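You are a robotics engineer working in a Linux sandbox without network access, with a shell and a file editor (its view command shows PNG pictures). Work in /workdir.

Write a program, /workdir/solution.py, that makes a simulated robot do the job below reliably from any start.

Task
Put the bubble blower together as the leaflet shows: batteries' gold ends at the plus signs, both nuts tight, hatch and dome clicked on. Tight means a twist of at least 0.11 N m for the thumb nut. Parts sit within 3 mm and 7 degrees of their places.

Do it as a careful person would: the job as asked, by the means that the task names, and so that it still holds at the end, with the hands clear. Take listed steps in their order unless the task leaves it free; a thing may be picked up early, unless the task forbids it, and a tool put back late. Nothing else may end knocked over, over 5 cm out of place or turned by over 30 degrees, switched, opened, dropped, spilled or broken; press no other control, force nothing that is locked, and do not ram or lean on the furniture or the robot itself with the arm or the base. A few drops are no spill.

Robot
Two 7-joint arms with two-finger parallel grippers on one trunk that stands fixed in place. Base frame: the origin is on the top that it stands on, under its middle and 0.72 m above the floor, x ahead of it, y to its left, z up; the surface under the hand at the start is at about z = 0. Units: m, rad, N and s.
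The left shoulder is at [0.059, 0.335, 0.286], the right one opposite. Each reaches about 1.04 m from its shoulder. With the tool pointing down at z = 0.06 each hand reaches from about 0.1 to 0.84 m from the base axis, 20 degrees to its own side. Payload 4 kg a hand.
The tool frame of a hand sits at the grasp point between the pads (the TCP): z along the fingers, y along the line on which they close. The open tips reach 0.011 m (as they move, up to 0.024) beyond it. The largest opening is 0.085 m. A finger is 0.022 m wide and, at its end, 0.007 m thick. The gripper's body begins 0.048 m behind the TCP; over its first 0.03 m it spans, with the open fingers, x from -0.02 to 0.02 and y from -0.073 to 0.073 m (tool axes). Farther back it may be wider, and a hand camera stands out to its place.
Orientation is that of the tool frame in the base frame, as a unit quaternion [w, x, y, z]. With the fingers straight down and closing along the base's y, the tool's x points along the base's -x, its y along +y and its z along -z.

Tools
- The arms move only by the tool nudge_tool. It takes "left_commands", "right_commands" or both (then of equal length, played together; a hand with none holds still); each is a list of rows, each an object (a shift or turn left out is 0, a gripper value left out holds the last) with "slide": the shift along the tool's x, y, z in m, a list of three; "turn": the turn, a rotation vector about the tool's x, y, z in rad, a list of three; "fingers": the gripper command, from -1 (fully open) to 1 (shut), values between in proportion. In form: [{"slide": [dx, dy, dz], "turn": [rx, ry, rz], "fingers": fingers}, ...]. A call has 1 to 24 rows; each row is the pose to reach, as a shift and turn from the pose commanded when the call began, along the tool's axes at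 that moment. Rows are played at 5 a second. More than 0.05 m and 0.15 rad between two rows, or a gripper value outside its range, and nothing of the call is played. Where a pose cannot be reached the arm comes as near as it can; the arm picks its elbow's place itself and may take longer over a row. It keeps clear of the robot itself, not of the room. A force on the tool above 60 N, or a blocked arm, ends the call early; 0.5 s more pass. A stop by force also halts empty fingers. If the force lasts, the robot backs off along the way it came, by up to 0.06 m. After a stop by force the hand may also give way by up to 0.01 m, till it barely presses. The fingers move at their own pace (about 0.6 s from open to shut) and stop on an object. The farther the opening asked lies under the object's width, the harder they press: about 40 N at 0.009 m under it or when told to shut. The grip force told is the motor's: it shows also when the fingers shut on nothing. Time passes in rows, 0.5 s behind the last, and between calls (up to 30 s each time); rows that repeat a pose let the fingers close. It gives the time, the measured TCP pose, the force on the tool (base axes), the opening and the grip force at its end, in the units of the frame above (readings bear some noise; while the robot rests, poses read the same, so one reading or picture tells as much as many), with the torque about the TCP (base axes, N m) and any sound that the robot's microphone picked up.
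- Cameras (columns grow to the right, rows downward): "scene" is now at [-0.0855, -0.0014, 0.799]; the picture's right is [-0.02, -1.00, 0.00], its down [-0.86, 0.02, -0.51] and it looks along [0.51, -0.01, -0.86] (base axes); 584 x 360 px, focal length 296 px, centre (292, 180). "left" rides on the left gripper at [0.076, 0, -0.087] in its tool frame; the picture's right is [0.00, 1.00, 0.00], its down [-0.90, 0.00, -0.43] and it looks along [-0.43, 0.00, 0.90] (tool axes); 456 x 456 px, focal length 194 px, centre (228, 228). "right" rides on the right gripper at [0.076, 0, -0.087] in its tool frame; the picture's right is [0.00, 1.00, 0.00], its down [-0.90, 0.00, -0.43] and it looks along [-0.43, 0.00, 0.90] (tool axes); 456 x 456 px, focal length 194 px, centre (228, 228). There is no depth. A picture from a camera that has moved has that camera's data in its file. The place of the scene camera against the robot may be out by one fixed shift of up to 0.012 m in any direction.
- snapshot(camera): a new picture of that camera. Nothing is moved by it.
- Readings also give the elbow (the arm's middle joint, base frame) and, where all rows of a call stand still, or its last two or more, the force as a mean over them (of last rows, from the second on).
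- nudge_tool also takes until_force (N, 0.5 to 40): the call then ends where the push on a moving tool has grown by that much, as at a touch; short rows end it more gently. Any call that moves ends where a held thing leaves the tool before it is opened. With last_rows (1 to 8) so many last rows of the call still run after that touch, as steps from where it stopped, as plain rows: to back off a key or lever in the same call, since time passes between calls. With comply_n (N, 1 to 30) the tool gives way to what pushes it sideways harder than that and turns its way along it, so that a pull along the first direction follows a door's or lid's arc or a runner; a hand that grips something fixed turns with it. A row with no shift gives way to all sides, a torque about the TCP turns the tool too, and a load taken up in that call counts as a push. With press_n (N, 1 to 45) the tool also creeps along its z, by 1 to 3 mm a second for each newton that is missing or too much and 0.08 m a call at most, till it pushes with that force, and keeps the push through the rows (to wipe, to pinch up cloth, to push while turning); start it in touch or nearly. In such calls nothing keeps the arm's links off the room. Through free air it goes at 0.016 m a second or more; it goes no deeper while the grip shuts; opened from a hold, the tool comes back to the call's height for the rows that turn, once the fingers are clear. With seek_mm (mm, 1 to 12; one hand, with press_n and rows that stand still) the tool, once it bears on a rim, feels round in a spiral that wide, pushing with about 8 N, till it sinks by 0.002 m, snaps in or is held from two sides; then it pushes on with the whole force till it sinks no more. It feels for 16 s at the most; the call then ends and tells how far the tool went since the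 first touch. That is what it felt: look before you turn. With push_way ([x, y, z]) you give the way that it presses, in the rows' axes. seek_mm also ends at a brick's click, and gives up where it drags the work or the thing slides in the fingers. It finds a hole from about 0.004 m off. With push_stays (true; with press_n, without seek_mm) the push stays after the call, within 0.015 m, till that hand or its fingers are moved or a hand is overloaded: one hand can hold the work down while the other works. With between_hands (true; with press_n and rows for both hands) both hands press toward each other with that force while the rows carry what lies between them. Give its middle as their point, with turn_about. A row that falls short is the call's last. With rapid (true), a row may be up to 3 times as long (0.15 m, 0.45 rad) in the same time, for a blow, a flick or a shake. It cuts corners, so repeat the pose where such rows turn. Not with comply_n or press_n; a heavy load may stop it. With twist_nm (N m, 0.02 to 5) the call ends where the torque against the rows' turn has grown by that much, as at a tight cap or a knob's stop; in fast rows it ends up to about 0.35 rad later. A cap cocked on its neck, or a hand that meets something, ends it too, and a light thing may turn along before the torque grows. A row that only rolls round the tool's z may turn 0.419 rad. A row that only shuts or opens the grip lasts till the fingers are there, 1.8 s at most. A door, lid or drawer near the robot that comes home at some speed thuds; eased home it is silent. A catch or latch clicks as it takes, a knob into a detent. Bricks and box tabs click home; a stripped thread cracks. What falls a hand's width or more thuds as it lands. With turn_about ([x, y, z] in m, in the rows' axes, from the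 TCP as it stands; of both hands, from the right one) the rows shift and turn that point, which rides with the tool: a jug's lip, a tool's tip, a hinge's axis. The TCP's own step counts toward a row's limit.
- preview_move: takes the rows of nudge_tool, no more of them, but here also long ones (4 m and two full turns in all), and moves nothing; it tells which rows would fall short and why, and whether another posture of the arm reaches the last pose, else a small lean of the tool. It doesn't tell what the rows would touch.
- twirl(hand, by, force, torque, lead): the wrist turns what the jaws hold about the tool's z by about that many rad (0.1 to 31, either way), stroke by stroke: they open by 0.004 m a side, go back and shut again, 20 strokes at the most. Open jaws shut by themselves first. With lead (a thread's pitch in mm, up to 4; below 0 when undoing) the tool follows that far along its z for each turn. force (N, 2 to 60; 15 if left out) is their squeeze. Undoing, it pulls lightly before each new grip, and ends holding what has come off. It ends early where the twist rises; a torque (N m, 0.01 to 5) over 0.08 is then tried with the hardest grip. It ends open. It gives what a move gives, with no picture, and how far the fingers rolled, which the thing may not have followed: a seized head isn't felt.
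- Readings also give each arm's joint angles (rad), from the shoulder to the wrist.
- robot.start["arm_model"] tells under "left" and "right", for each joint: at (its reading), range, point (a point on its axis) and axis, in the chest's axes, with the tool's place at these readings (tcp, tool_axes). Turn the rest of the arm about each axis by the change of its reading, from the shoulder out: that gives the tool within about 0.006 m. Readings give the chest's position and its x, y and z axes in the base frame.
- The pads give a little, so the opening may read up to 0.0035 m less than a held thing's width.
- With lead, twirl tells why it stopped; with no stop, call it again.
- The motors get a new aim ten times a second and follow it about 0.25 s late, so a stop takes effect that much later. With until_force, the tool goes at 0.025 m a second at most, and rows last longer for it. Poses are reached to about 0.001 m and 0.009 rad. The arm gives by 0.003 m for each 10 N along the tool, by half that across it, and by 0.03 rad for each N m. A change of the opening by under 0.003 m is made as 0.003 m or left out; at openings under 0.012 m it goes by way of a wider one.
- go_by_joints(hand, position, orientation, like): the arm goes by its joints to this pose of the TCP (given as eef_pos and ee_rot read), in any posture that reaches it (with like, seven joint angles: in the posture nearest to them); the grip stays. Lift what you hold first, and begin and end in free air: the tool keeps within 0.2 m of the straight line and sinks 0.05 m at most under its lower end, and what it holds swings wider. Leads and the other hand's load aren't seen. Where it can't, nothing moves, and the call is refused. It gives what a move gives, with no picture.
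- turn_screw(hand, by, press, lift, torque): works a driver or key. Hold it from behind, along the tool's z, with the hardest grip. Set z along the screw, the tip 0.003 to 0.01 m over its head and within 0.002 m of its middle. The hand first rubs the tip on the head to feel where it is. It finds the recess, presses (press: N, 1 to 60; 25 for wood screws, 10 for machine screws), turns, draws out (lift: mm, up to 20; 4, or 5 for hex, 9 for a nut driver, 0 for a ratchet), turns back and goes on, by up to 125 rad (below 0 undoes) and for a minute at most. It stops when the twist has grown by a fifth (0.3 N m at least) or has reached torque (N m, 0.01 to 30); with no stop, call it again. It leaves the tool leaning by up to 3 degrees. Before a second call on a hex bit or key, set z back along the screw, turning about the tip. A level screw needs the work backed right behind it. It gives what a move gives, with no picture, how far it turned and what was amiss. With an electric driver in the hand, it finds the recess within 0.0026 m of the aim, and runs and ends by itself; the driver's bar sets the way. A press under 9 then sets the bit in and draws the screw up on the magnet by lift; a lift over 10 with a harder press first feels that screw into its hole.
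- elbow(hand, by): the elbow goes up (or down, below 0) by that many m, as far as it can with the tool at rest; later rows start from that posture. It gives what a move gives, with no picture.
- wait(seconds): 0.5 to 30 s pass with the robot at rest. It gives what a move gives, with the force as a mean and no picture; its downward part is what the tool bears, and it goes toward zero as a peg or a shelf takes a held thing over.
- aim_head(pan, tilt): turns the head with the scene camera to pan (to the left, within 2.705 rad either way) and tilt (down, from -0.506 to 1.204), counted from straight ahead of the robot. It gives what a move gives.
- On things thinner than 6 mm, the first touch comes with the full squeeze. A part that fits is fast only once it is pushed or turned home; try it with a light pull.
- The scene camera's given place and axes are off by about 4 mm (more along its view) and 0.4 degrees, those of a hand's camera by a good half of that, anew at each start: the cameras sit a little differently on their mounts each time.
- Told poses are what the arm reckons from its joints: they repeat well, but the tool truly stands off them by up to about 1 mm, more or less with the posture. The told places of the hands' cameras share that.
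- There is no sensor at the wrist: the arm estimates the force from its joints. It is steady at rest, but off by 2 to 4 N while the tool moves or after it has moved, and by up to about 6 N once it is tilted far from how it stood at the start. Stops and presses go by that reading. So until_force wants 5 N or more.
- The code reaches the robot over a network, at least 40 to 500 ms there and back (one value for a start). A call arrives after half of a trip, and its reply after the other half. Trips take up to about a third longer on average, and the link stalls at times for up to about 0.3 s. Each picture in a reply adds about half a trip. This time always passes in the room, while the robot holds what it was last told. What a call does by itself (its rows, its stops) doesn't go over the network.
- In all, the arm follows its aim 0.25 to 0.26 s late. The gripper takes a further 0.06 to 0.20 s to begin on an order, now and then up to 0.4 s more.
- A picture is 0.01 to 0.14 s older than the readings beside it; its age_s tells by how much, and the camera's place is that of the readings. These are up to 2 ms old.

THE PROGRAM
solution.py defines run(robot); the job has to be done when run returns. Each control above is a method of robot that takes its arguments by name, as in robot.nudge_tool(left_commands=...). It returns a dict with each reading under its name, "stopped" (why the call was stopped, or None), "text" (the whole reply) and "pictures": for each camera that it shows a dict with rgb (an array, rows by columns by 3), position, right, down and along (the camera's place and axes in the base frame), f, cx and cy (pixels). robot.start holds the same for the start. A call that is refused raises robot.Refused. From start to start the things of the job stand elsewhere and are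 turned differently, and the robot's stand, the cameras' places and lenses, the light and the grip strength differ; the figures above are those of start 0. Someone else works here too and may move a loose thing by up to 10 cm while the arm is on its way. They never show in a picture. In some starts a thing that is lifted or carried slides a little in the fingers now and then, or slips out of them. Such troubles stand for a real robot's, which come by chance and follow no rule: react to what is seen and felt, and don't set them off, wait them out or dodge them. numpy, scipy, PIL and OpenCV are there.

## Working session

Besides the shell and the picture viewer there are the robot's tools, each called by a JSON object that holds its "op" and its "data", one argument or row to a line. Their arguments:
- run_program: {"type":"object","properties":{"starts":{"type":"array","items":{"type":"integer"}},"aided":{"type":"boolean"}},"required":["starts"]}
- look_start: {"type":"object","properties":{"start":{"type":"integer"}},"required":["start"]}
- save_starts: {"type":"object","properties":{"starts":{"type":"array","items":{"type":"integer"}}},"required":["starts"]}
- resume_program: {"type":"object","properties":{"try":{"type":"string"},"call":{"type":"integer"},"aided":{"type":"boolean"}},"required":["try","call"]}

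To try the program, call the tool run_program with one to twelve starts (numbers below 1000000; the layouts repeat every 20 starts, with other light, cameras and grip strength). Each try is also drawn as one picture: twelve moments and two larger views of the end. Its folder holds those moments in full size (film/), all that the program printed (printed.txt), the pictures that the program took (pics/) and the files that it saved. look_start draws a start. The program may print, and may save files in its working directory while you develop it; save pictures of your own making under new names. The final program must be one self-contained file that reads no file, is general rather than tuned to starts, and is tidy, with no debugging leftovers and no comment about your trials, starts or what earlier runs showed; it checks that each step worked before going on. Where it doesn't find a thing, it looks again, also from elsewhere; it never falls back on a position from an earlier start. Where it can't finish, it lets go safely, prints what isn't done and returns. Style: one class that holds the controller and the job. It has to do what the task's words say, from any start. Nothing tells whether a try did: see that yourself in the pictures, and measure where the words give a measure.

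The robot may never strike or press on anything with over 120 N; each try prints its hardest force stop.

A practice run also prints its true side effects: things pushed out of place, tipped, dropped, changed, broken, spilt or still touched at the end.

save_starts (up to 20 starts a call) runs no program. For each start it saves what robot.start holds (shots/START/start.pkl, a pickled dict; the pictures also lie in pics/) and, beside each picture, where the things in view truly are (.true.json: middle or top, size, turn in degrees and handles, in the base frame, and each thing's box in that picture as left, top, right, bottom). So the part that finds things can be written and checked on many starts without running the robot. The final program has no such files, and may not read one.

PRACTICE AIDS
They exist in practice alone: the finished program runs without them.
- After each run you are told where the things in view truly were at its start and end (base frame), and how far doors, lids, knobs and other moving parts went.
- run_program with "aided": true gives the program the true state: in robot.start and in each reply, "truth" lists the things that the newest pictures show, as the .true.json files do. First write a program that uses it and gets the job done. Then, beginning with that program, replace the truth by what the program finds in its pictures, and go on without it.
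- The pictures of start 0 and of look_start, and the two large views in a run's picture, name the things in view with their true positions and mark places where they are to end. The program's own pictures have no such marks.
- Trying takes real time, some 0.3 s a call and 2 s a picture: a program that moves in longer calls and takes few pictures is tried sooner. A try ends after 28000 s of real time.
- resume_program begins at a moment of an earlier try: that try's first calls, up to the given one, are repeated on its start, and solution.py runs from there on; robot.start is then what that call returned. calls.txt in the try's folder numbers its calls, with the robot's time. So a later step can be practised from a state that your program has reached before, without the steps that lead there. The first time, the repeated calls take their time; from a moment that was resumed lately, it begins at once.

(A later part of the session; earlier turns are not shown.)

View /workdir/pics/sc0.png

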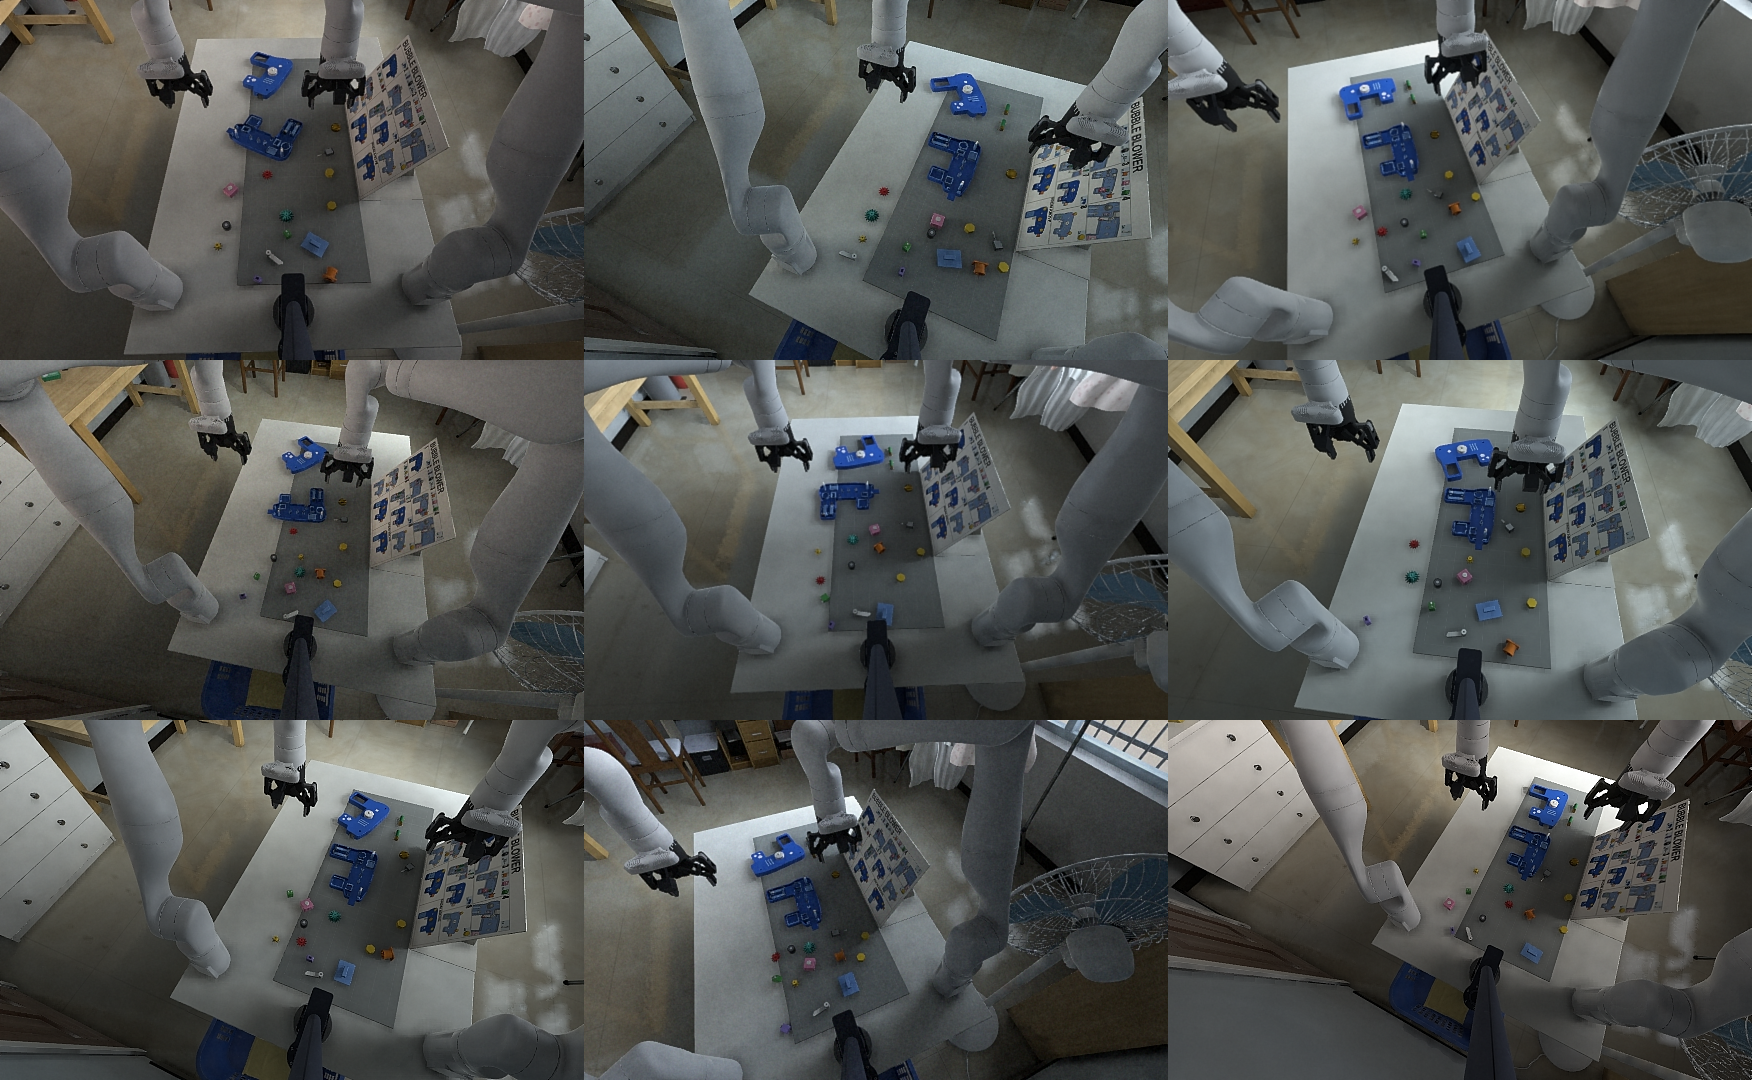

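View /workdir/pics/sc0big.png

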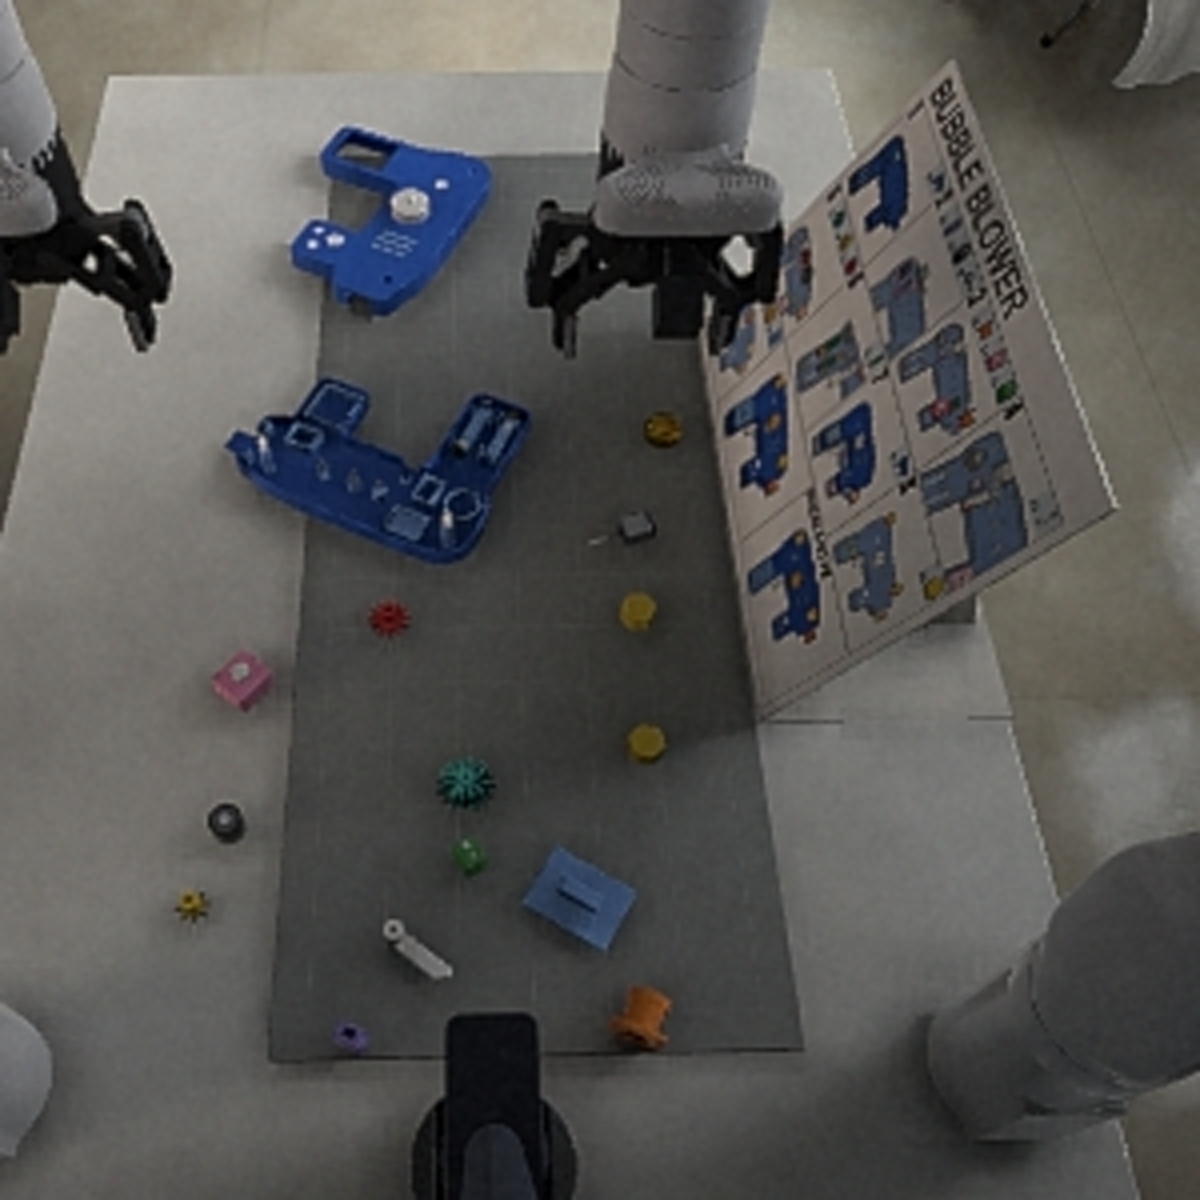

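```bash
cd /workdir; python3 -c "
import json, pickle
import collections
T=collections.defaultdict(list)
for s in range(20):
    for i,t in enumerate(json.load(open(f'/workdir/shots/{s}/pics/000_scene.true.json'))['things']):
        T[(i,t['name'])].append((s,t['centre'],t['yaw'],t['tilt']))
for k,v in T.items():
    print(k)
    print('   ','; '.join(f'{s}:{c[0]:.3f},{c[1]:.3f},{c[2]:.3f} {y:.0f}' for s,c,y,ti in v))
for s in range(20):
    d=pickle.load(open(f'shots/{s}/start.pkl','rb'))
    print(s,d['left_eef_pos'],d['left_ee_rot'],d['right_eef_pos'],d['right_ee_rot'],d['chest position'],d['head pan, tilt'],[ (p['f'],p['rgb'].shape) for p in d['pictures'].values()])
"
```

```text
(0, 'bubble blower body')
    0:0.576,0.087,0.029 63; 1:0.512,0.046,0.029 -180; 2:0.512,0.046,0.029 180; 3:0.547,0.102,0.029 97; 4:0.563,0.091,0.029 -89; 5:0.512,0.046,0.029 -180; 6:0.512,0.046,0.029 -180; 7:0.512,0.046,0.029 -180; 8:0.512,0.046,0.029 180; 9:0.512,0.046,0.029 180; 10:0.512,0.046,0.029 180; 11:0.552,0.130,0.029 104; 12:0.512,0.046,0.029 180; 13:0.512,0.046,0.029 -180; 14:0.544,0.095,0.029 -75; 15:0.570,0.062,0.029 110; 16:0.535,0.066,0.029 99; 17:0.512,0.046,0.029 180; 18:0.560,0.102,0.029 103; 19:0.517,0.071,0.029 -75
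(1, 'toy motor')
    0:0.478,-0.115,0.014 110; 1:0.314,-0.151,0.014 30; 2:0.320,-0.060,0.014 47; 3:0.497,-0.084,0.014 100; 4:0.440,-0.122,0.014 74; 5:0.488,-0.083,0.014 39; 6:0.603,-0.146,0.014 144; 7:0.346,-0.071,0.014 -95; 8:0.440,-0.071,0.014 167; 9:0.408,-0.100,0.014 25; 10:0.577,-0.074,0.014 156; 11:0.415,-0.131,0.014 116; 12:0.544,-0.144,0.014 -109; 13:0.353,-0.152,0.014 36; 14:0.526,-0.148,0.014 -83; 15:0.458,-0.160,0.014 -99; 16:0.393,-0.044,0.014 53; 17:0.431,-0.158,0.014 154; 18:0.322,-0.150,0.014 -169; 19:0.362,-0.041,0.014 78
(2, 'soap pump')
    0:0.201,0.012,0.020 -149; 1:0.196,0.070,0.020 -14; 2:0.195,0.007,0.020 -4; 3:0.200,0.187,0.014 166; 4:0.171,0.163,0.008 35; 5:0.192,0.114,0.020 16; 6:0.358,0.205,0.014 -55; 7:0.265,0.157,0.016 -112; 8:0.250,0.173,0.014 112; 9:0.339,-0.003,0.020 -113; 10:0.286,0.068,0.020 13; 11:0.221,0.095,0.020 78; 12:0.351,0.094,0.020 -106; 13:0.230,0.091,0.020 78; 14:0.372,0.176,0.014 48; 15:0.171,0.009,0.020 -56; 16:0.207,0.020,0.020 -91; 17:0.188,0.203,0.014 -2; 18:0.206,0.159,0.016 -58; 19:0.341,0.205,0.014 23
(3, 'toy speaker')
    0:0.231,0.184,0.011 149; 1:0.260,0.020,0.017 80; 2:0.247,0.052,0.017 -11; 3:0.278,0.143,0.017 -49; 4:0.277,0.077,0.017 -14; 5:0.261,0.108,0.017 -122; 6:0.266,0.121,0.017 -3; 7:0.343,0.093,0.017 58; 8:0.171,0.080,0.017 25; 9:0.222,0.164,0.012 175; 10:0.356,0.195,0.011 -78; 11:0.201,0.196,0.011 -146; 12:0.206,0.122,0.017 25; 13:0.182,0.199,0.011 -64; 14:0.216,0.021,0.017 -59; 15:0.234,0.200,0.011 112; 16:0.185,0.083,0.017 -23; 17:0.184,0.025,0.017 96; 18:0.271,0.109,0.017 105; 19:0.256,0.193,0.011 102
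(4, 'soap tank')
    0:0.348,0.182,0.014 -130; 1:0.304,0.016,0.020 92; 2:0.324,0.178,0.014 -67; 3:0.175,0.062,0.020 -63; 4:0.417,-0.005,0.020 -71; 5:0.289,0.034,0.020 -47; 6:0.333,0.136,0.020 48; 7:0.270,0.051,0.020 -114; 8:0.171,0.215,0.014 79; 9:0.296,0.198,0.014 -163; 10:0.255,0.187,0.014 -19; 11:0.261,0.195,0.014 15; 12:0.306,0.198,0.014 39; 13:0.178,0.115,0.020 1; 14:0.210,0.204,0.014 101; 15:0.250,0.042,0.020 -165; 16:0.391,0.066,0.020 -88; 17:0.329,0.041,0.020 171; 18:0.337,0.119,0.020 -112; 19:0.182,0.204,0.014 -70
(5, 'toy trigger')
    0:0.135,0.047,0.019 -38; 1:0.114,0.208,0.013 -178; 2:0.111,0.120,0.019 -61; 3:0.090,0.044,0.019 34; 4:0.116,0.044,0.019 -11; 5:0.127,0.039,0.019 -170; 6:0.127,0.039,0.019 -170; 7:0.126,0.054,0.019 -170; 8:0.099,0.101,0.019 130; 9:0.127,0.039,0.019 -170; 10:0.132,0.064,0.019 134; 11:0.165,0.033,0.019 -23; 12:0.132,0.185,0.013 -79; 13:0.127,0.039,0.019 -170; 14:0.113,0.092,0.019 -52; 15:0.150,0.127,0.019 176; 16:0.088,0.027,0.019 9; 17:0.133,0.039,0.019 -38; 18:0.124,0.073,0.019 33; 19:0.108,0.108,0.019 -144
(6, 'large gear')
    0:0.403,0.073,0.015 32; 1:0.340,0.197,0.009 -169; 2:0.243,0.123,0.015 -132; 3:0.411,0.094,0.015 -103; 4:0.234,0.180,0.009 -134; 5:0.391,0.203,0.009 -64; 6:0.210,0.108,0.015 -5; 7:0.341,0.150,0.013 143; 8:0.268,0.014,0.015 -12; 9:0.273,0.059,0.015 -108; 10:0.340,0.110,0.015 -170; 11:0.338,0.189,0.009 -17; 12:0.260,0.100,0.015 -106; 13:0.361,0.201,0.009 -18; 14:0.186,0.083,0.015 -154; 15:0.300,0.144,0.015 94; 16:0.320,0.202,0.009 -115; 17:0.276,0.172,0.009 -123; 18:0.257,0.201,0.009 136; 19:0.190,0.007,0.015 155
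(7, 'small gear')
    0:0.175,0.204,0.009 33; 1:0.172,0.192,0.009 -41; 2:0.238,0.203,0.009 41; 3:0.303,0.046,0.015 152; 4:0.342,0.198,0.009 63; 5:0.350,0.024,0.015 -60; 6:0.189,0.186,0.009 -16; 7:0.230,0.107,0.015 -97; 8:0.348,0.185,0.009 135; 9:0.339,0.058,0.015 94; 10:0.331,0.049,0.015 -90; 11:0.347,0.103,0.015 85; 12:0.391,0.190,0.009 -36; 13:0.291,0.117,0.015 -115; 14:0.272,0.072,0.015 -163; 15:0.294,0.192,0.009 75; 16:0.319,0.037,0.015 20; 17:0.226,0.084,0.015 -136; 18:0.343,0.193,0.009 -118; 19:0.185,0.098,0.015 155
(8, 'bubble blower cover')
    0:0.866,0.098,0.026 153; 1:0.837,0.100,0.026 -147; 2:0.810,0.078,0.026 -88; 3:0.849,0.134,0.026 138; 4:0.837,0.064,0.026 104; 5:0.778,0.074,0.026 -68; 6:0.810,0.081,0.026 159; 7:0.811,0.068,0.026 103; 8:0.793,0.046,0.026 180; 9:0.861,0.111,0.026 162; 10:0.781,0.090,0.026 -165; 11:0.828,0.092,0.026 68; 12:0.792,0.072,0.026 -9; 13:0.837,0.050,0.026 2; 14:0.848,0.137,0.026 152; 15:0.844,0.097,0.026 -179; 16:0.793,0.046,0.026 180; 17:0.868,0.061,0.026 88; 18:0.810,0.097,0.026 -108; 19:0.825,0.098,0.026 45
(9, 'fan wheel')
    0:0.260,0.014,0.015 17; 1:0.250,0.198,0.009 175; 2:0.346,0.029,0.015 -122; 3:0.244,0.040,0.015 26; 4:0.383,0.075,0.015 -77; 5:0.279,0.187,0.009 -146; 6:0.330,0.038,0.015 -180; 7:0.330,0.038,0.015 -180; 8:0.330,0.038,0.015 180; 9:0.380,0.198,0.009 -151; 10:0.182,0.199,0.009 96; 11:0.399,0.157,0.012 -88; 12:0.204,0.202,0.009 158; 13:0.293,0.055,0.015 51; 14:0.330,0.004,0.015 177; 15:0.330,0.038,0.015 180; 16:0.217,0.189,0.009 37; 17:0.384,0.187,0.009 103; 18:0.338,0.009,0.015 114; 19:0.320,0.072,0.015 94
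(10, 'bubble nozzle')
    0:0.090,-0.099,0.020 -24; 1:0.217,-0.126,0.020 -170; 2:0.243,-0.107,0.020 -176; 3:0.246,-0.032,0.020 -170; 4:0.339,-0.021,0.020 -146; 5:0.104,-0.100,0.020 153; 6:0.261,-0.145,0.020 114; 7:0.258,-0.046,0.020 90; 8:0.259,-0.069,0.020 -134; 9:0.240,-0.058,0.020 -23; 10:0.266,-0.162,0.020 90; 11:0.268,-0.180,0.020 -37; 12:0.215,-0.041,0.020 -174; 13:0.189,-0.017,0.020 146; 14:0.272,-0.173,0.020 180; 15:0.246,-0.032,0.020 -170; 16:0.226,-0.053,0.020 9; 17:0.339,-0.014,0.020 -87; 18:0.246,-0.032,0.020 -170; 19:0.259,-0.013,0.020 -51
(11, 'battery')
    0:0.840,-0.086,0.013 180; 1:0.840,-0.086,0.013 -180; 2:0.840,-0.086,0.013 180; 3:0.840,-0.086,0.013 -180; 4:0.840,-0.086,0.013 180; 5:0.840,-0.086,0.013 -180; 6:0.840,-0.086,0.013 -180; 7:0.840,-0.086,0.013 -180; 8:0.840,-0.086,0.013 180; 9:0.840,-0.086,0.013 180; 10:0.840,-0.086,0.013 180; 11:0.840,-0.086,0.013 180; 12:0.840,-0.086,0.013 180; 13:0.840,-0.086,0.013 -180; 14:0.840,-0.086,0.013 180; 15:0.840,-0.086,0.013 180; 16:0.840,-0.086,0.013 180; 17:0.840,-0.086,0.013 180; 18:0.840,-0.086,0.013 180; 19:0.840,-0.086,0.013 -180
(12, 'toy switch')
    0:0.081,0.090,0.019 156; 1:0.128,0.058,0.019 -89; 2:0.120,0.045,0.019 147; 3:0.121,0.214,0.013 24; 4:0.085,0.134,0.019 -116; 5:0.136,0.280,0.013 -55; 6:0.165,0.065,0.019 179; 7:0.119,0.162,0.006 -42; 9:0.105,0.122,0.019 99; 10:0.119,0.228,0.013 120; 11:0.108,0.053,0.019 22; 12:0.153,0.068,0.019 147; 13:0.082,0.095,0.019 -15; 14:0.117,0.140,0.019 -11; 15:0.114,0.181,0.013 131; 16:0.125,0.142,0.019 -7; 17:0.090,0.207,0.013 -3; 18:0.167,0.141,0.019 174
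(13, 'battery')
    0:0.755,-0.086,0.013 180; 1:0.755,-0.086,0.013 -180; 2:0.755,-0.086,0.013 180; 3:0.755,-0.086,0.013 -180; 4:0.755,-0.086,0.013 180; 5:0.755,-0.086,0.013 -180; 6:0.755,-0.086,0.013 -180; 7:0.755,-0.086,0.013 -180; 9:0.755,-0.086,0.013 180; 10:0.755,-0.086,0.013 180; 11:0.755,-0.086,0.013 180; 12:0.755,-0.086,0.013 180; 13:0.755,-0.086,0.013 -180; 14:0.755,-0.086,0.013 180; 15:0.755,-0.086,0.013 180; 16:0.755,-0.086,0.013 180; 17:0.755,-0.086,0.013 180; 18:0.755,-0.086,0.013 180
(14, 'thumb nut')
    0:0.403,-0.123,0.014 -29; 1:0.321,-0.075,0.014 4; 2:0.370,-0.123,0.014 33; 3:0.374,-0.104,0.014 126; 4:0.322,-0.161,0.014 132; 5:0.393,-0.142,0.014 -64; 6:0.378,-0.167,0.014 83; 7:0.297,-0.149,0.014 -54; 8:0.258,-0.194,0.014 46; 9:0.297,-0.127,0.014 38; 10:0.424,-0.099,0.014 -94; 11:0.329,-0.144,0.014 61; 12:0.304,-0.156,0.014 131; 13:0.417,-0.161,0.014 -151; 14:0.297,-0.084,0.014 39; 15:0.350,-0.120,0.014 63; 16:0.386,-0.118,0.014 59; 17:0.313,-0.157,0.014 116; 18:0.330,-0.090,0.014 180; 19:0.260,-0.172,0.014 75
(15, 'thumb nut')
    0:0.287,-0.119,0.014 -48; 1:0.247,-0.183,0.014 177; 2:0.267,-0.182,0.014 170; 3:0.223,-0.094,0.014 -109; 4:0.229,-0.084,0.014 -70; 5:0.232,-0.157,0.014 -87; 6:0.260,-0.095,0.014 -180; 7:0.230,-0.108,0.014 64; 9:0.169,-0.148,0.014 -10; 10:0.260,-0.095,0.014 180; 11:0.193,-0.116,0.014 63; 12:0.190,-0.097,0.014 -95; 13:0.289,-0.157,0.014 37; 14:0.216,-0.099,0.014 -35; 15:0.261,-0.134,0.014 18; 16:0.227,-0.156,0.014 -94; 17:0.194,-0.146,0.014 27; 18:0.234,-0.094,0.014 113
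(12, 'battery')
    8:0.755,-0.086,0.013 180; 19:0.755,-0.086,0.013 -180
(13, 'thumb nut')
    8:0.388,-0.177,0.014 46; 19:0.303,-0.115,0.014 -142
(15, 'battery hatch')
    8:0.132,-0.119,0.016 -7; 19:0.121,-0.068,0.016 -112
0 [0.4751, 0.2638, 0.2488] [0.0, 0.0, 1.0, 0.0] [0.4484, -0.1017, 0.2664] [0.0, 0.001, 1.0, 0.0] [0.0002, -0.0, 0.2858] [-0.019, 1.031] [(296.3, (360, 584, 3)), (194.0, (456, 456, 3)), (194.0, (456, 456, 3))]
1 [0.4793, 0.256, 0.2611] [0.0, 0.0, 1.0, 0.001] [0.4277, -0.1696, 0.272] [0.0, 0.0, 1.0, 0.0] [0.0002, -0.0, 0.2857] [0.422, 1.014] [(293.6, (360, 584, 3)), (194.0, (456, 456, 3)), (194.0, (456, 456, 3))]
2 [0.4529, 0.3012, 0.3285] [0.001, 0.0, 1.0, 0.0] [0.4267, -0.1693, 0.328] [0.0, 0.0, 1.0, 0.001] [-0.0001, -0.0001, 0.2857] [-0.307, 1.042] [(273.9, (360, 584, 3)), (194.0, (456, 456, 3)), (194.0, (456, 456, 3))]
3 [0.4502, 0.3043, 0.2993] [0.0, 0.0, 1.0, 0.0] [0.4574, -0.049, 0.2644] [0.0, 0.0, 1.0, 0.0] [-0.0, 0.0001, 0.2857] [0.178, 1.035] [(240.2, (360, 584, 3)), (194.0, (456, 456, 3)), (194.0, (456, 456, 3))]
4 [0.4875, 0.2404, 0.26] [0.001, 0.0, 1.0, 0.0] [0.4363, -0.1465, 0.2919] [0.001, 0.001, 1.0, 0.001] [0.0001, 0.0001, 0.2856] [-0.03, 1.031] [(257.2, (360, 584, 3)), (194.0, (456, 456, 3)), (194.0, (456, 456, 3))]
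5 [0.4372, 0.3237, 0.3102] [0.002, 0.001, 1.0, 0.0] [0.369, -0.0737, 0.3203] [0.0, 0.0, 1.0, 0.0] [-0.0001, 0.0, 0.2858] [0.112, 1.007] [(297.4, (360, 584, 3)), (194.0, (456, 456, 3)), (194.0, (456, 456, 3))]
6 [0.4828, 0.2493, 0.2628] [-0.001, -0.001, 1.0, 0.0] [0.4258, -0.1743, 0.3085] [0.001, 0.0, 1.0, 0.0] [0.0001, 0.0001, 0.2857] [0.374, 1.044] [(270.6, (360, 584, 3)), (194.0, (456, 456, 3)), (194.0, (456, 456, 3))]
7 [0.4796, 0.2561, 0.2686] [0.0, 0.0, 1.0, 0.0] [0.4411, -0.1293, 0.2771] [0.0, 0.001, 1.0, 0.0] [-0.0001, 0.0001, 0.2858] [-0.393, 0.962] [(255.3, (360, 584, 3)), (194.0, (456, 456, 3)), (194.0, (456, 456, 3))]
8 [0.3905, 0.243, 0.2996] [0.0, 0.0, 1.0, 0.0] [0.4441, -0.118, 0.3352] [0.0, 0.0, 1.0, 0.0] [0.0001, 0.0001, 0.2857] [0.457, 1.155] [(224.8, (360, 584, 3)), (194.0, (456, 456, 3)), (194.0, (456, 456, 3))]
9 [0.4555, 0.2968, 0.3186] [0.0, 0.0, 1.0, 0.0] [0.3652, -0.0894, 0.3509] [0.0, 0.0, 1.0, 0.0] [0.0001, 0.0002, 0.2858] [-0.077, 1.03] [(266.9, (360, 584, 3)), (194.0, (456, 456, 3)), (194.0, (456, 456, 3))]
10 [0.4568, 0.2938, 0.2528] [0.0, 0.0, 1.0, -0.001] [0.4416, -0.1302, 0.3288] [0.0, 0.002, 1.0, 0.001] [0.0001, 0.0, 0.2856] [0.103, 0.911] [(260.8, (360, 584, 3)), (194.0, (456, 456, 3)), (194.0, (456, 456, 3))]
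11 [0.47, 0.273, 0.2915] [0.0, 0.0, 1.0, 0.0] [0.3723, -0.0593, 0.3222] [0.002, 0.0, 1.0, 0.0] [0.0, 0.0, 0.2858] [0.038, 0.944] [(226.4, (360, 584, 3)), (194.0, (456, 456, 3)), (194.0, (456, 456, 3))]
12 [0.4052, 0.2169, 0.3306] [0.001, 0.0, 1.0, -0.001] [0.4427, -0.1247, 0.3099] [0.001, 0.001, 1.0, 0.001] [0.0001, -0.0, 0.2859] [0.307, 1.007] [(297.1, (360, 584, 3)), (194.0, (456, 456, 3)), (194.0, (456, 456, 3))]
13 [0.4811, 0.3317, 0.3332] [0.0, 0.0, 1.0, 0.0] [0.4377, -0.1421, 0.2771] [0.001, 0.0, 1.0, 0.0] [0.0, -0.0, 0.2857] [0.314, 1.026] [(296.7, (360, 584, 3)), (194.0, (456, 456, 3)), (194.0, (456, 456, 3))]
14 [0.4121, 0.3544, 0.3517] [0.0, 0.0, 1.0, 0.0] [0.3749, -0.0392, 0.3423] [0.001, 0.001, 1.0, 0.0] [-0.0001, -0.0, 0.2857] [-0.066, 1.028] [(296.0, (360, 584, 3)), (194.0, (456, 456, 3)), (194.0, (456, 456, 3))]
15 [0.4623, 0.2849, 0.2622] [0.0, 0.001, 1.0, 0.0] [0.4495, -0.0962, 0.2491] [0.0, 0.001, 1.0, 0.0] [-0.0, 0.0, 0.2858] [0.091, 0.995] [(250.8, (360, 584, 3)), (194.0, (456, 456, 3)), (194.0, (456, 456, 3))]
16 [0.4181, 0.1913, 0.2908] [0.0, 0.001, 1.0, 0.0] [0.4294, -0.1663, 0.2647] [0.001, 0.0, 1.0, -0.001] [-0.0, 0.0, 0.2857] [-0.11, 1.028] [(269.6, (360, 584, 3)), (194.0, (456, 456, 3)), (194.0, (456, 456, 3))]
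17 [0.4175, 0.1924, 0.3002] [0.0, 0.0, 1.0, 0.0] [0.452, -0.0841, 0.2526] [0.001, 0.001, 1.0, 0.001] [0.0, 0.0001, 0.2857] [0.356, 1.042] [(282.5, (360, 584, 3)), (194.0, (456, 456, 3)), (194.0, (456, 456, 3))]
18 [0.4766, 0.2612, 0.3294] [0.001, 0.0, 1.0, 0.0] [0.4475, -0.1054, 0.2857] [0.0, 0.0, 1.0, 0.0] [0.0001, -0.0001, 0.2858] [0.424, 0.974] [(289.0, (360, 584, 3)), (194.0, (456, 456, 3)), (194.0, (456, 456, 3))]
19 [0.386, 0.2499, 0.3483] [0.001, 0.0, 1.0, 0.0] [0.4447, -0.1176, 0.3009] [0.0, 0.0, 1.0, 0.0] [-0.0, 0.0, 0.2858] [-0.127, 1.047] [(215.4, (360, 584, 3)), (194.0, (456, 456, 3)), (194.0, (456, 456, 3))]
```

```bash
mkdir -p /workdir/dev; cd /workdir; cat > dev/base.py <<'EOF'
import math, pickle, os, time
import numpy as np
import cv2
from scipy.spatial.transform import Rotation as Rot

def quat_R(q):
    return Rot.from_quat([q[1], q[2], q[3], q[0]]).as_matrix()
def R_quat(R):
    q = Rot.from_matrix(R).as_quat()
    return [float(q[3]), float(q[0]), float(q[1]), float(q[2])]
def Rz(a):
    return Rot.from_rotvec([0, 0, a]).as_matrix()
DOWN = np.diag([-1., 1., -1.])
CAM_P = np.array([0.076, 0, -0.087])
CAM_R = np.array([[0, 1, 0], [-0.902, 0, -0.4317], [-0.4317, 0, 0.902]]).T

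class X:
    def __init__(s, robot):
        s.r = robot; s.last = robot.start; s.n = 0
    def pose(s, h):
        return np.array(s.last[h + '_eef_pos']), quat_R(s.last[h + '_ee_rot'])
    def note(s, rep, show=True):
        s.last = rep
        if show:
            print(rep['text'][:1500].replace('\n', ' | '))
        return rep
    def move(s, h, p, R=None, fingers=None, step=0.04, astep=0.14, show=False, **kw):
        while True:
            p0, R0 = s.pose(h)
            if R is None: R = R0
            d = R0.T @ (np.array(p) - p0); w = Rot.from_matrix(R0.T @ R).as_rotvec()
            n = max(1, int(math.ceil(max(np.linalg.norm(d) / step, np.linalg.norm(w) / astep))))
            rows = []
            for i in range(1, min(n, 24) + 1):
                row = {'slide': (d * i / n).tolist(), 'turn': (w * i / n).tolist()}
                if fingers is not None: row['fingers'] = fingers
                rows.append(row)
            rep = s.note(s.r.nudge_tool(**{h + '_commands': rows}, **kw), show)
            if n <= 24 or rep['stopped']: break
        p0, R0 = s.pose(h)
        print('move', h, np.round(p, 4), 'err mm', np.round((p0 - p) * 1000, 1), 'deg', round(np.degrees(Rot.from_matrix(R0.T @ R).magnitude()), 2), rep['stopped'], 'q', rep[h + '_joint angles'], 't', rep['t'], list(rep.get('pictures', {})))
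        return rep
    def snap(s, cam, name):
        rep = s.r.snapshot(camera=cam)
        pic = rep['pictures'][cam]
        pickle.dump(rep, open(f'{name}.pkl', 'wb'))
        return pic
    def cam_pose(s, eye, target, up=(0, 0, 1)):
        a = np.array(target, float) - eye; a /= np.linalg.norm(a)
        r = np.cross(a, up); r /= np.linalg.norm(r)
        d = np.cross(a, r)
        R = np.column_stack([r, d, a]) @ CAM_R.T
        u, _, vt = np.linalg.svd(R); R = u @ vt
        return np.array(eye) - R @ CAM_P, R
EOF
python3 -c "
import pickle, numpy as np
d=pickle.load(open('shots/0/start.pkl','rb'))
def ray(p,u,v): return p['along']+p['right']*(u-p['cx'])/p['f']+p['down']*(v-p['cy'])/p['f']
p=d['pictures']['scene']
for u,v in [(170+760/4,20+720/4),(170+270/4,20+1060/4),(170+803/4,20+1050/4),(170+330/4,20+165/4),(170+108/4,20+75/4),(170+830/4,20+70/4),(170+662/4,20+428/4)]:
    r=ray(p,u,v); print(p['position']+r*(0.003-p['position'][2])/r[2])
for u,v in [(170+1117/4,20+510/4),(170+953/4,20+62/4)]:
    r=ray(p,u,v)
    for z in (0.25,0.3,0.35): print(p['position']+r*(z-p['position'][2])/r[2])
"

```

```text
[ 0.31629435 -0.21385076  0.003     ]
[0.07718223 0.13620714 0.003     ]
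[ 0.07672165 -0.208845    0.003     ]
[0.96294132 0.14080583 0.003     ]
[1.11876153 0.39111338 0.003     ]
[ 1.1123536  -0.40042806  0.003     ]
[ 0.60378556 -0.16731689  0.003     ]
[ 0.32311419 -0.37271539  0.25      ]
[ 0.28589979 -0.33889796  0.3       ]
[ 0.24868538 -0.30508053  0.35      ]
[ 0.74877661 -0.37196586  0.25      ]
[ 0.67279514 -0.33821669  0.3       ]
[ 0.59681366 -0.30446752  0.35      ]
```

```bash
cd /workdir; cat dev/base.py > solution.py; cat >> solution.py <<'EOF'

def run(robot):
    x = X(robot)
    x.move('right', [0.35, -0.30, 0.5], show=True)
    n = np.array([0, 0.89, 0.45]); upv = np.array([0, -0.45, 0.89])
    o = np.array([0.53, -0.214, 0.0])
    k = 0
    for (dx, du, dist) in [(0, 0.16, 0.26), (0.14, 0.22, 0.17), (0.0, 0.22, 0.17), (-0.13, 0.22, 0.17), (-0.13, 0.12, 0.17), (0, 0.12, 0.17), (0.14, 0.12, 0.17)]:
        tgt = o + np.array([dx, 0, 0]) + du * upv
        p, R = x.cam_pose(tgt + n * dist + upv * 0.0, tgt)
        if k == 0:
            x.note(robot.go_by_joints(hand='left', position=(p + [0, 0.03, 0.08]).tolist(), orientation=R_quat(R)))
        x.move('left', p, R, fingers=-1, show=(k == 0))
        x.snap('left', f'leaf{k}'); k += 1
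EOF
```

```text
(no output)
```

{"op": "run_program", "data": {
  "starts": [0],
  "aided": true
}}

```text
start 0: the program ran to its end; ended at 21 s after 16 calls; force stops 0; side effects: none; picture: runs/002_start0/film.png
truly, at the start (base frame, m): bubble blower body middle [0.576, 0.087, 0.029], turned 63.0 degrees; toy motor middle [0.478, -0.115, 0.014], turned 110.0 degrees; soap pump middle [0.201, 0.012, 0.02], turned -149.0 degrees; toy speaker middle [0.231, 0.184, 0.011], turned 149.0 degrees; soap tank middle [0.348, 0.182, 0.014], turned -130.0 degrees; toy trigger middle [0.135, 0.047, 0.019], turned -38.0 degrees; large gear middle [0.403, 0.073, 0.015], turned 32.0 degrees; small gear middle [0.175, 0.204, 0.009], turned 33.0 degrees; bubble blower cover middle [0.866, 0.098, 0.026], turned 153.0 degrees; fan wheel middle [0.26, 0.014, 0.015], turned 17.0 degrees; bubble nozzle middle [0.09, -0.099, 0.02], turned -24.0 degrees; battery middle [0.84, -0.086, 0.013], turned 180.0 degrees; toy switch middle [0.081, 0.09, 0.019], turned 156.0 degrees; battery middle [0.755, -0.086, 0.013], turned 180.0 degrees; thumb nut middle [0.403, -0.123, 0.014], turned -29.0 degrees; thumb nut middle [0.287, -0.119, 0.014], turned -48.0 degrees
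truly, at the end (base frame, m): bubble blower body middle [0.576, 0.087, 0.029], turned 63.0 degrees; toy motor middle [0.478, -0.115, 0.014], turned 110.0 degrees; soap pump middle [0.201, 0.012, 0.02], turned -149.0 degrees; toy speaker middle [0.231, 0.184, 0.011], turned 149.0 degrees; soap tank middle [0.348, 0.182, 0.014], turned -130.0 degrees; toy trigger middle [0.135, 0.047, 0.019], turned -38.0 degrees; large gear middle [0.403, 0.073, 0.015], turned 32.0 degrees; small gear middle [0.175, 0.204, 0.009], turned 33.0 degrees; bubble blower cover middle [0.866, 0.098, 0.026], turned 153.0 degrees; fan wheel middle [0.26, 0.014, 0.015], turned 17.0 degrees; bubble nozzle middle [0.09, -0.099, 0.02], turned -24.0 degrees; toy switch middle [0.081, 0.09, 0.019], turned 156.0 degrees; thumb nut middle [0.403, -0.123, 0.014], turned -29.0 degrees; thumb nut middle [0.287, -0.119, 0.014], turned -48.0 degrees; battery hatch middle [0.172, -0.063, 0.016], turned -32.0 degrees; gold dome middle [0.59, -0.161, 0.014], turned -145.0 degrees
495] | left_contact_force: [0.5, -1.3, 1.1] | left_moment: [-0.2, -0.61, -0.11] | left_width: 0.0851 | left_grasp_force: 0.1 | left_joint angles: [-0.316, 1.271, -1.082, 1.696, -1.197, 0.574, 2.585] | left_elbow: [0.4381, 0.4631, 0.415] | right_eef_pos: [0.3499, -0.2999, 0.5] | right_ee_rot: [0.0, 0.001, 1.0, 0.0] | right_contact_force: [0.6, 0.9, 0.1] | right_moment: [0.1, 0.02, 0.2] | right_width: 0.0851 | right_grasp_force: 0.1 | right_joint angles: [-0.286, -0.003, -0.379, 1.239, -0.002, 1.904, 3.047] | right_elbow: [0.055, -0.3349, 0.7069] | chest position: [0.0002, -0.0, 0.2858] | chest axes: [[1.0, 0.0, 0.0], [0.0, 1.0, 0.0], [0.0, 0.0, 1.0]] | head pan, tilt: [-0.019, 1.031]
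t: 8.9 | left_eef_pos: [0.5301, -0.1404, 0.1808] | left_ee_rot: [-0.496, -0.503, 0.504, -0.496] | left_contact_force: [0.4, -2.0, 0.7] | left_moment: [-0.17, -0.51, -0.34] | left_width: 0.0851 | left_grasp_force: 0.0 | left_joint angles: [-0.239, 1.466, -1.058, 1.62, -1.183, 0.552, 2.728] | left_elbow: [0.464, 0.4381, 0.3351] | right_eef_pos: [0.3498, -0.3, 0.5] | right_ee_rot: [0.0, 0.001, 1.0, 0.0] | right_contact_force: [0.7, 0.9, 0.0] | right_moment: [0.09, 0.02, 0.2] | right_width: 0.0851 | right_grasp_force: 0.0 | right_joint angles: [-0.286, -0.003, -0.379, 1.241, -0.002, 1.904, 3.047] | right_elbow: [0.055, -0.3349, 0.7069] | left joints allow a turn about the tool's z of: [2.269, -5.76] | chest position: [0.0002, -0.0, 0.2858] | chest axes: [[1.0, 0.0, 0.0], [0.0, 1.0, 0.0], [0.0, 0.0, 1.0]] | head pan, tilt: [-0.019, 1.031]
move left [ 0.53   -0.1399  0.1815] err mm [ 0.1 -0.5 -0.7] deg 0.39 None q [-0.239, 1.466, -1.058, 1.62, -1.183, 0.552, 2.728] t 8.9 []
move left [ 0.67   -0.247   0.1944] err mm [-0.3 -0.6 -1.4] deg 0.39 None q [0.157, 1.477, -0.846, 0.827, -0.99, 0.84, 2.142] t 11.1 []
move left [ 0.53   -0.247   0.1944] err mm [0.5 0.6 1.4] deg 0.24 None q [-0.021, 1.492, -1.134, 1.457, -1.272, 0.438, 2.747] t 13.0 []
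move left [ 0.4    -0.247   0.1944] err mm [ 0.3 -0.1  0.2] deg 0.19 None q [-0.024, 2.091, -1.84, 1.857, -0.852, -0.405, 2.901] t 15.2 []
move left [ 0.4    -0.202   0.1054] err mm [-1.7  0.  -1. ] deg 0.24 None q [-0.216, 2.112, -1.513, 1.854, -0.621, -0.127, 2.731] t 16.9 []
move left [ 0.53   -0.202   0.1054] err mm [ 0.8 -0.4  0.4] deg 0.21 None q [-0.155, 1.81, -1.316, 1.447, -0.62, 0.333, 2.44] t 18.8 []
move left [ 0.67   -0.202   0.1054] err mm [ 0.2  0.1 -1. ] deg 0.48 None q [0.031, 1.721, -1.159, 0.819, -0.564, 0.799, 2.115] t 20.6 []
```

```bash
cd /workdir; ls -R runs/002_start0 | head -60; ls; cat runs/002_start0/calls.txt; head -c 2500 runs/002_start0/printed.txt
```

```text
runs/002_start0:
calls.txt
film
film.png
leaf0.pkl
leaf1.pkl
leaf2.pkl
leaf3.pkl
leaf4.pkl
leaf5.pkl
leaf6.pkl
pics
printed.txt
solution.py

runs/002_start0/film:
00_0s.png
01_0s.png
02_8s.png
03_8s.png
04_8s.png
05_13s.png
06_13s.png
07_19s.png
08_19s.png
09_19s.png
10_21s.png
11_21s.png

runs/002_start0/pics:
000_left.json
000_left.png
000_right.json
000_right.png
000_scene.json
000_scene.png
005_left.json
005_left.png
007_left.json
007_left.png
010_left.json
010_left.png
012_left.json
012_left.png
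014_left.json
014_left.png
017_left.json
017_left.png
019_left.json
019_left.png
dev
pics
runs
shots
solution.py
start0
1 2.6 s nudge_tool
2 7.5 s go_by_joints
3 8.9 s nudge_tool
4 9.1 s snapshot
5 11.1 s nudge_tool
6 11.3 s snapshot
7 13.0 s nudge_tool
8 13.2 s snapshot
9 15.2 s nudge_tool
10 15.4 s snapshot
11 16.9 s nudge_tool
12 17.1 s snapshot
13 18.8 s nudge_tool
14 19.0 s snapshot
15 20.6 s nudge_tool
16 20.9 s snapshot
t: 2.6 | left_eef_pos: [0.4751, 0.2637, 0.2488] | left_ee_rot: [0.0, 0.0, 1.0, 0.0] | left_contact_force: [0.1, 0.1, -0.2] | left_moment: [0.02, 0.0, -0.05] | left_width: 0.0851 | left_grasp_force: 0.1 | left_joint angles: [-0.236, 0.374, -0.543, 1.651, 0.208, 1.173, 2.786] | left_elbow: [0.2052, 0.3711, 0.6789] | right_eef_pos: [0.3499, -0.2999, 0.5] | right_ee_rot: [0.001, 0.001, 1.0, 0.001] | right_contact_force: [0.7, 0.7, 0.1] | right_moment: [0.09, 0.03, 0.18] | right_width: 0.0851 | right_grasp_force: 0.1 | right_joint angles: [-0.288, -0.003, -0.379, 1.241, -0.003, 1.902, 3.047] | right_elbow: [0.0541, -0.3341, 0.7068] | right joints allow a turn about the tool's z of: [6.109, 0.0] | chest position: [0.0002, -0.0, 0.2858] | chest axes: [[1.0, -0.0001, 0.0], [0.0001, 1.0, 0.0], [0.0, 0.0, 1.0]] | head pan, tilt: [-0.019, 1.031]
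move right [ 0.35 -0.3   0.5 ] err mm [-0.1  0.1  0. ] deg 0.16 None q [-0.288, -0.003, -0.379, 1.241, -0.003, 1.902, 3.047] t 2.6 []
t: 7.5 | left_eef_pos: [0.5297, -0.1097, 0.2621] | left_ee_rot: [0.493, 0.507, -0.505, 0.495] | left_contact_force: [0.5, -1.3, 1.1] | left_moment: [-0.2, -0.61, -0.11] | left_width: 0.0851 | left_grasp_force: 0.1 | left_joint angles: [-0.316, 1.271, -1.082, 1.696, -1.197, 0.574, 2.585] | left_elbow: [0.4381, 0.4631, 0.415] | right_eef_pos: [0.3499, -0.2999, 0.5] | right_ee_rot: [0.0, 0.001, 1.0, 0.0] | right_contact_force: [0.6, 0.9, 0.1] | right_moment: [0.1, 0.02, 0.2] | right_width: 0.0851 | right_grasp_force: 0.1 | right_joint angles: [-0.286, -0.003, -0.379, 1.239, -0.002, 1.904, 3.047] | right_elbow: [0.055, -0.3349, 0.7069] | chest position: [0.0002, -0.0, 0.2858] | chest axes: [[1.0, 0.0, 0.0], [0.0, 1.0, 0.0], [0.0, 0.0, 1.0]] | head pan, tilt: [-0.019, 1.031]
t: 8.9 | left_eef_pos: [0.5301, -0.1404, 0.1808] | left_ee_rot: [-0.496, -0.503, 0.504, -0.496] | left_contact_force: [0.4, -2.0, 0.7] | left_moment: [-0.17, -0.51, -0.34] | left_width: 0.0851 | left_grasp_force: 0.0 | left_joint angles: [-0.239, 1.466, -1.058, 1.62, -1.183, 0.552, 2.728] | left_elbow: [0.464, 0.4381, 0.3351] | right_eef_pos: [0.3498, -0.3, 0.5] | right_ee_rot: [0.0, 0.001, 1.0, 0.0] | right_contact_force: [0.7, 0.9, 0.0] | right_moment: [0.09, 0.02, 0.2] | right_width: 0.0851 | right_grasp_force: 0.0 | right_joint angles: [-0.286, -0.003, -0.379, 1.241, -0.002, 1.904, 3.047] | right_elbow: [0.055, -0.3349, 0.7069] | left joints allow a turn about the tool's z of: [2.269, -5.76] | chest position: [0.0002, -0.0, 
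```

View /workdir/runs/002_start0/film.png

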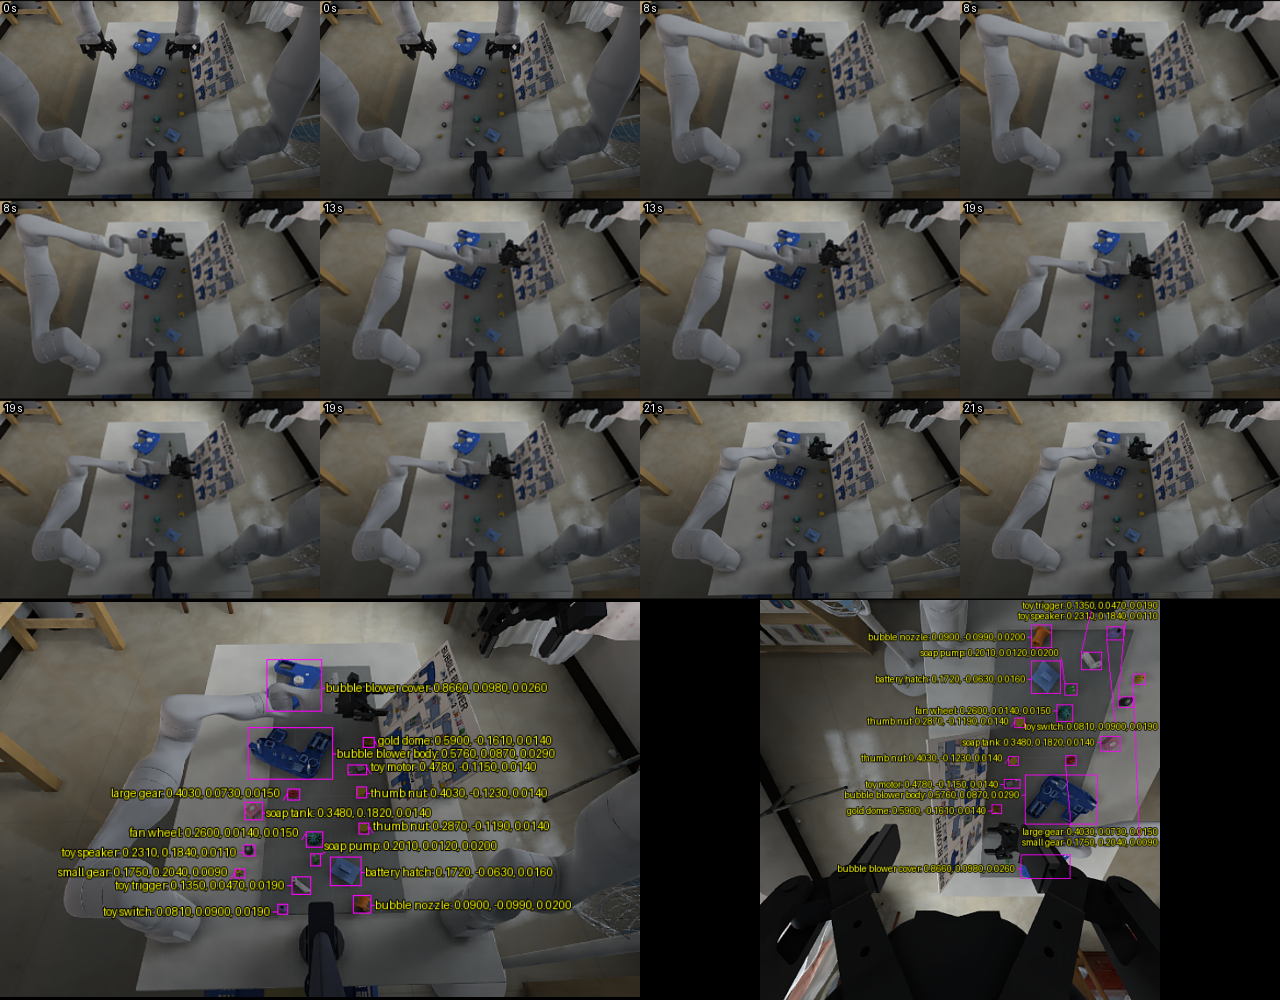

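```bash
cd /workdir; python3 -c "
import pickle, numpy as np, cv2
ims=[pickle.load(open(f'runs/002_start0/leaf{k}.pkl','rb'))['pictures']['left']['rgb'][:,:,::-1] for k in range(7)]
def up(i): 
    i=np.clip(i.astype(float)*1.5,0,255).astype(np.uint8)
    return cv2.resize(i[:330],None,fx=3,fy=3,interpolation=cv2.INTER_LANCZOS4)
for k in range(7): cv2.imwrite(f'pics/leaf{k}.png',up(ims[k]))
"

```

```text
(no output)
```

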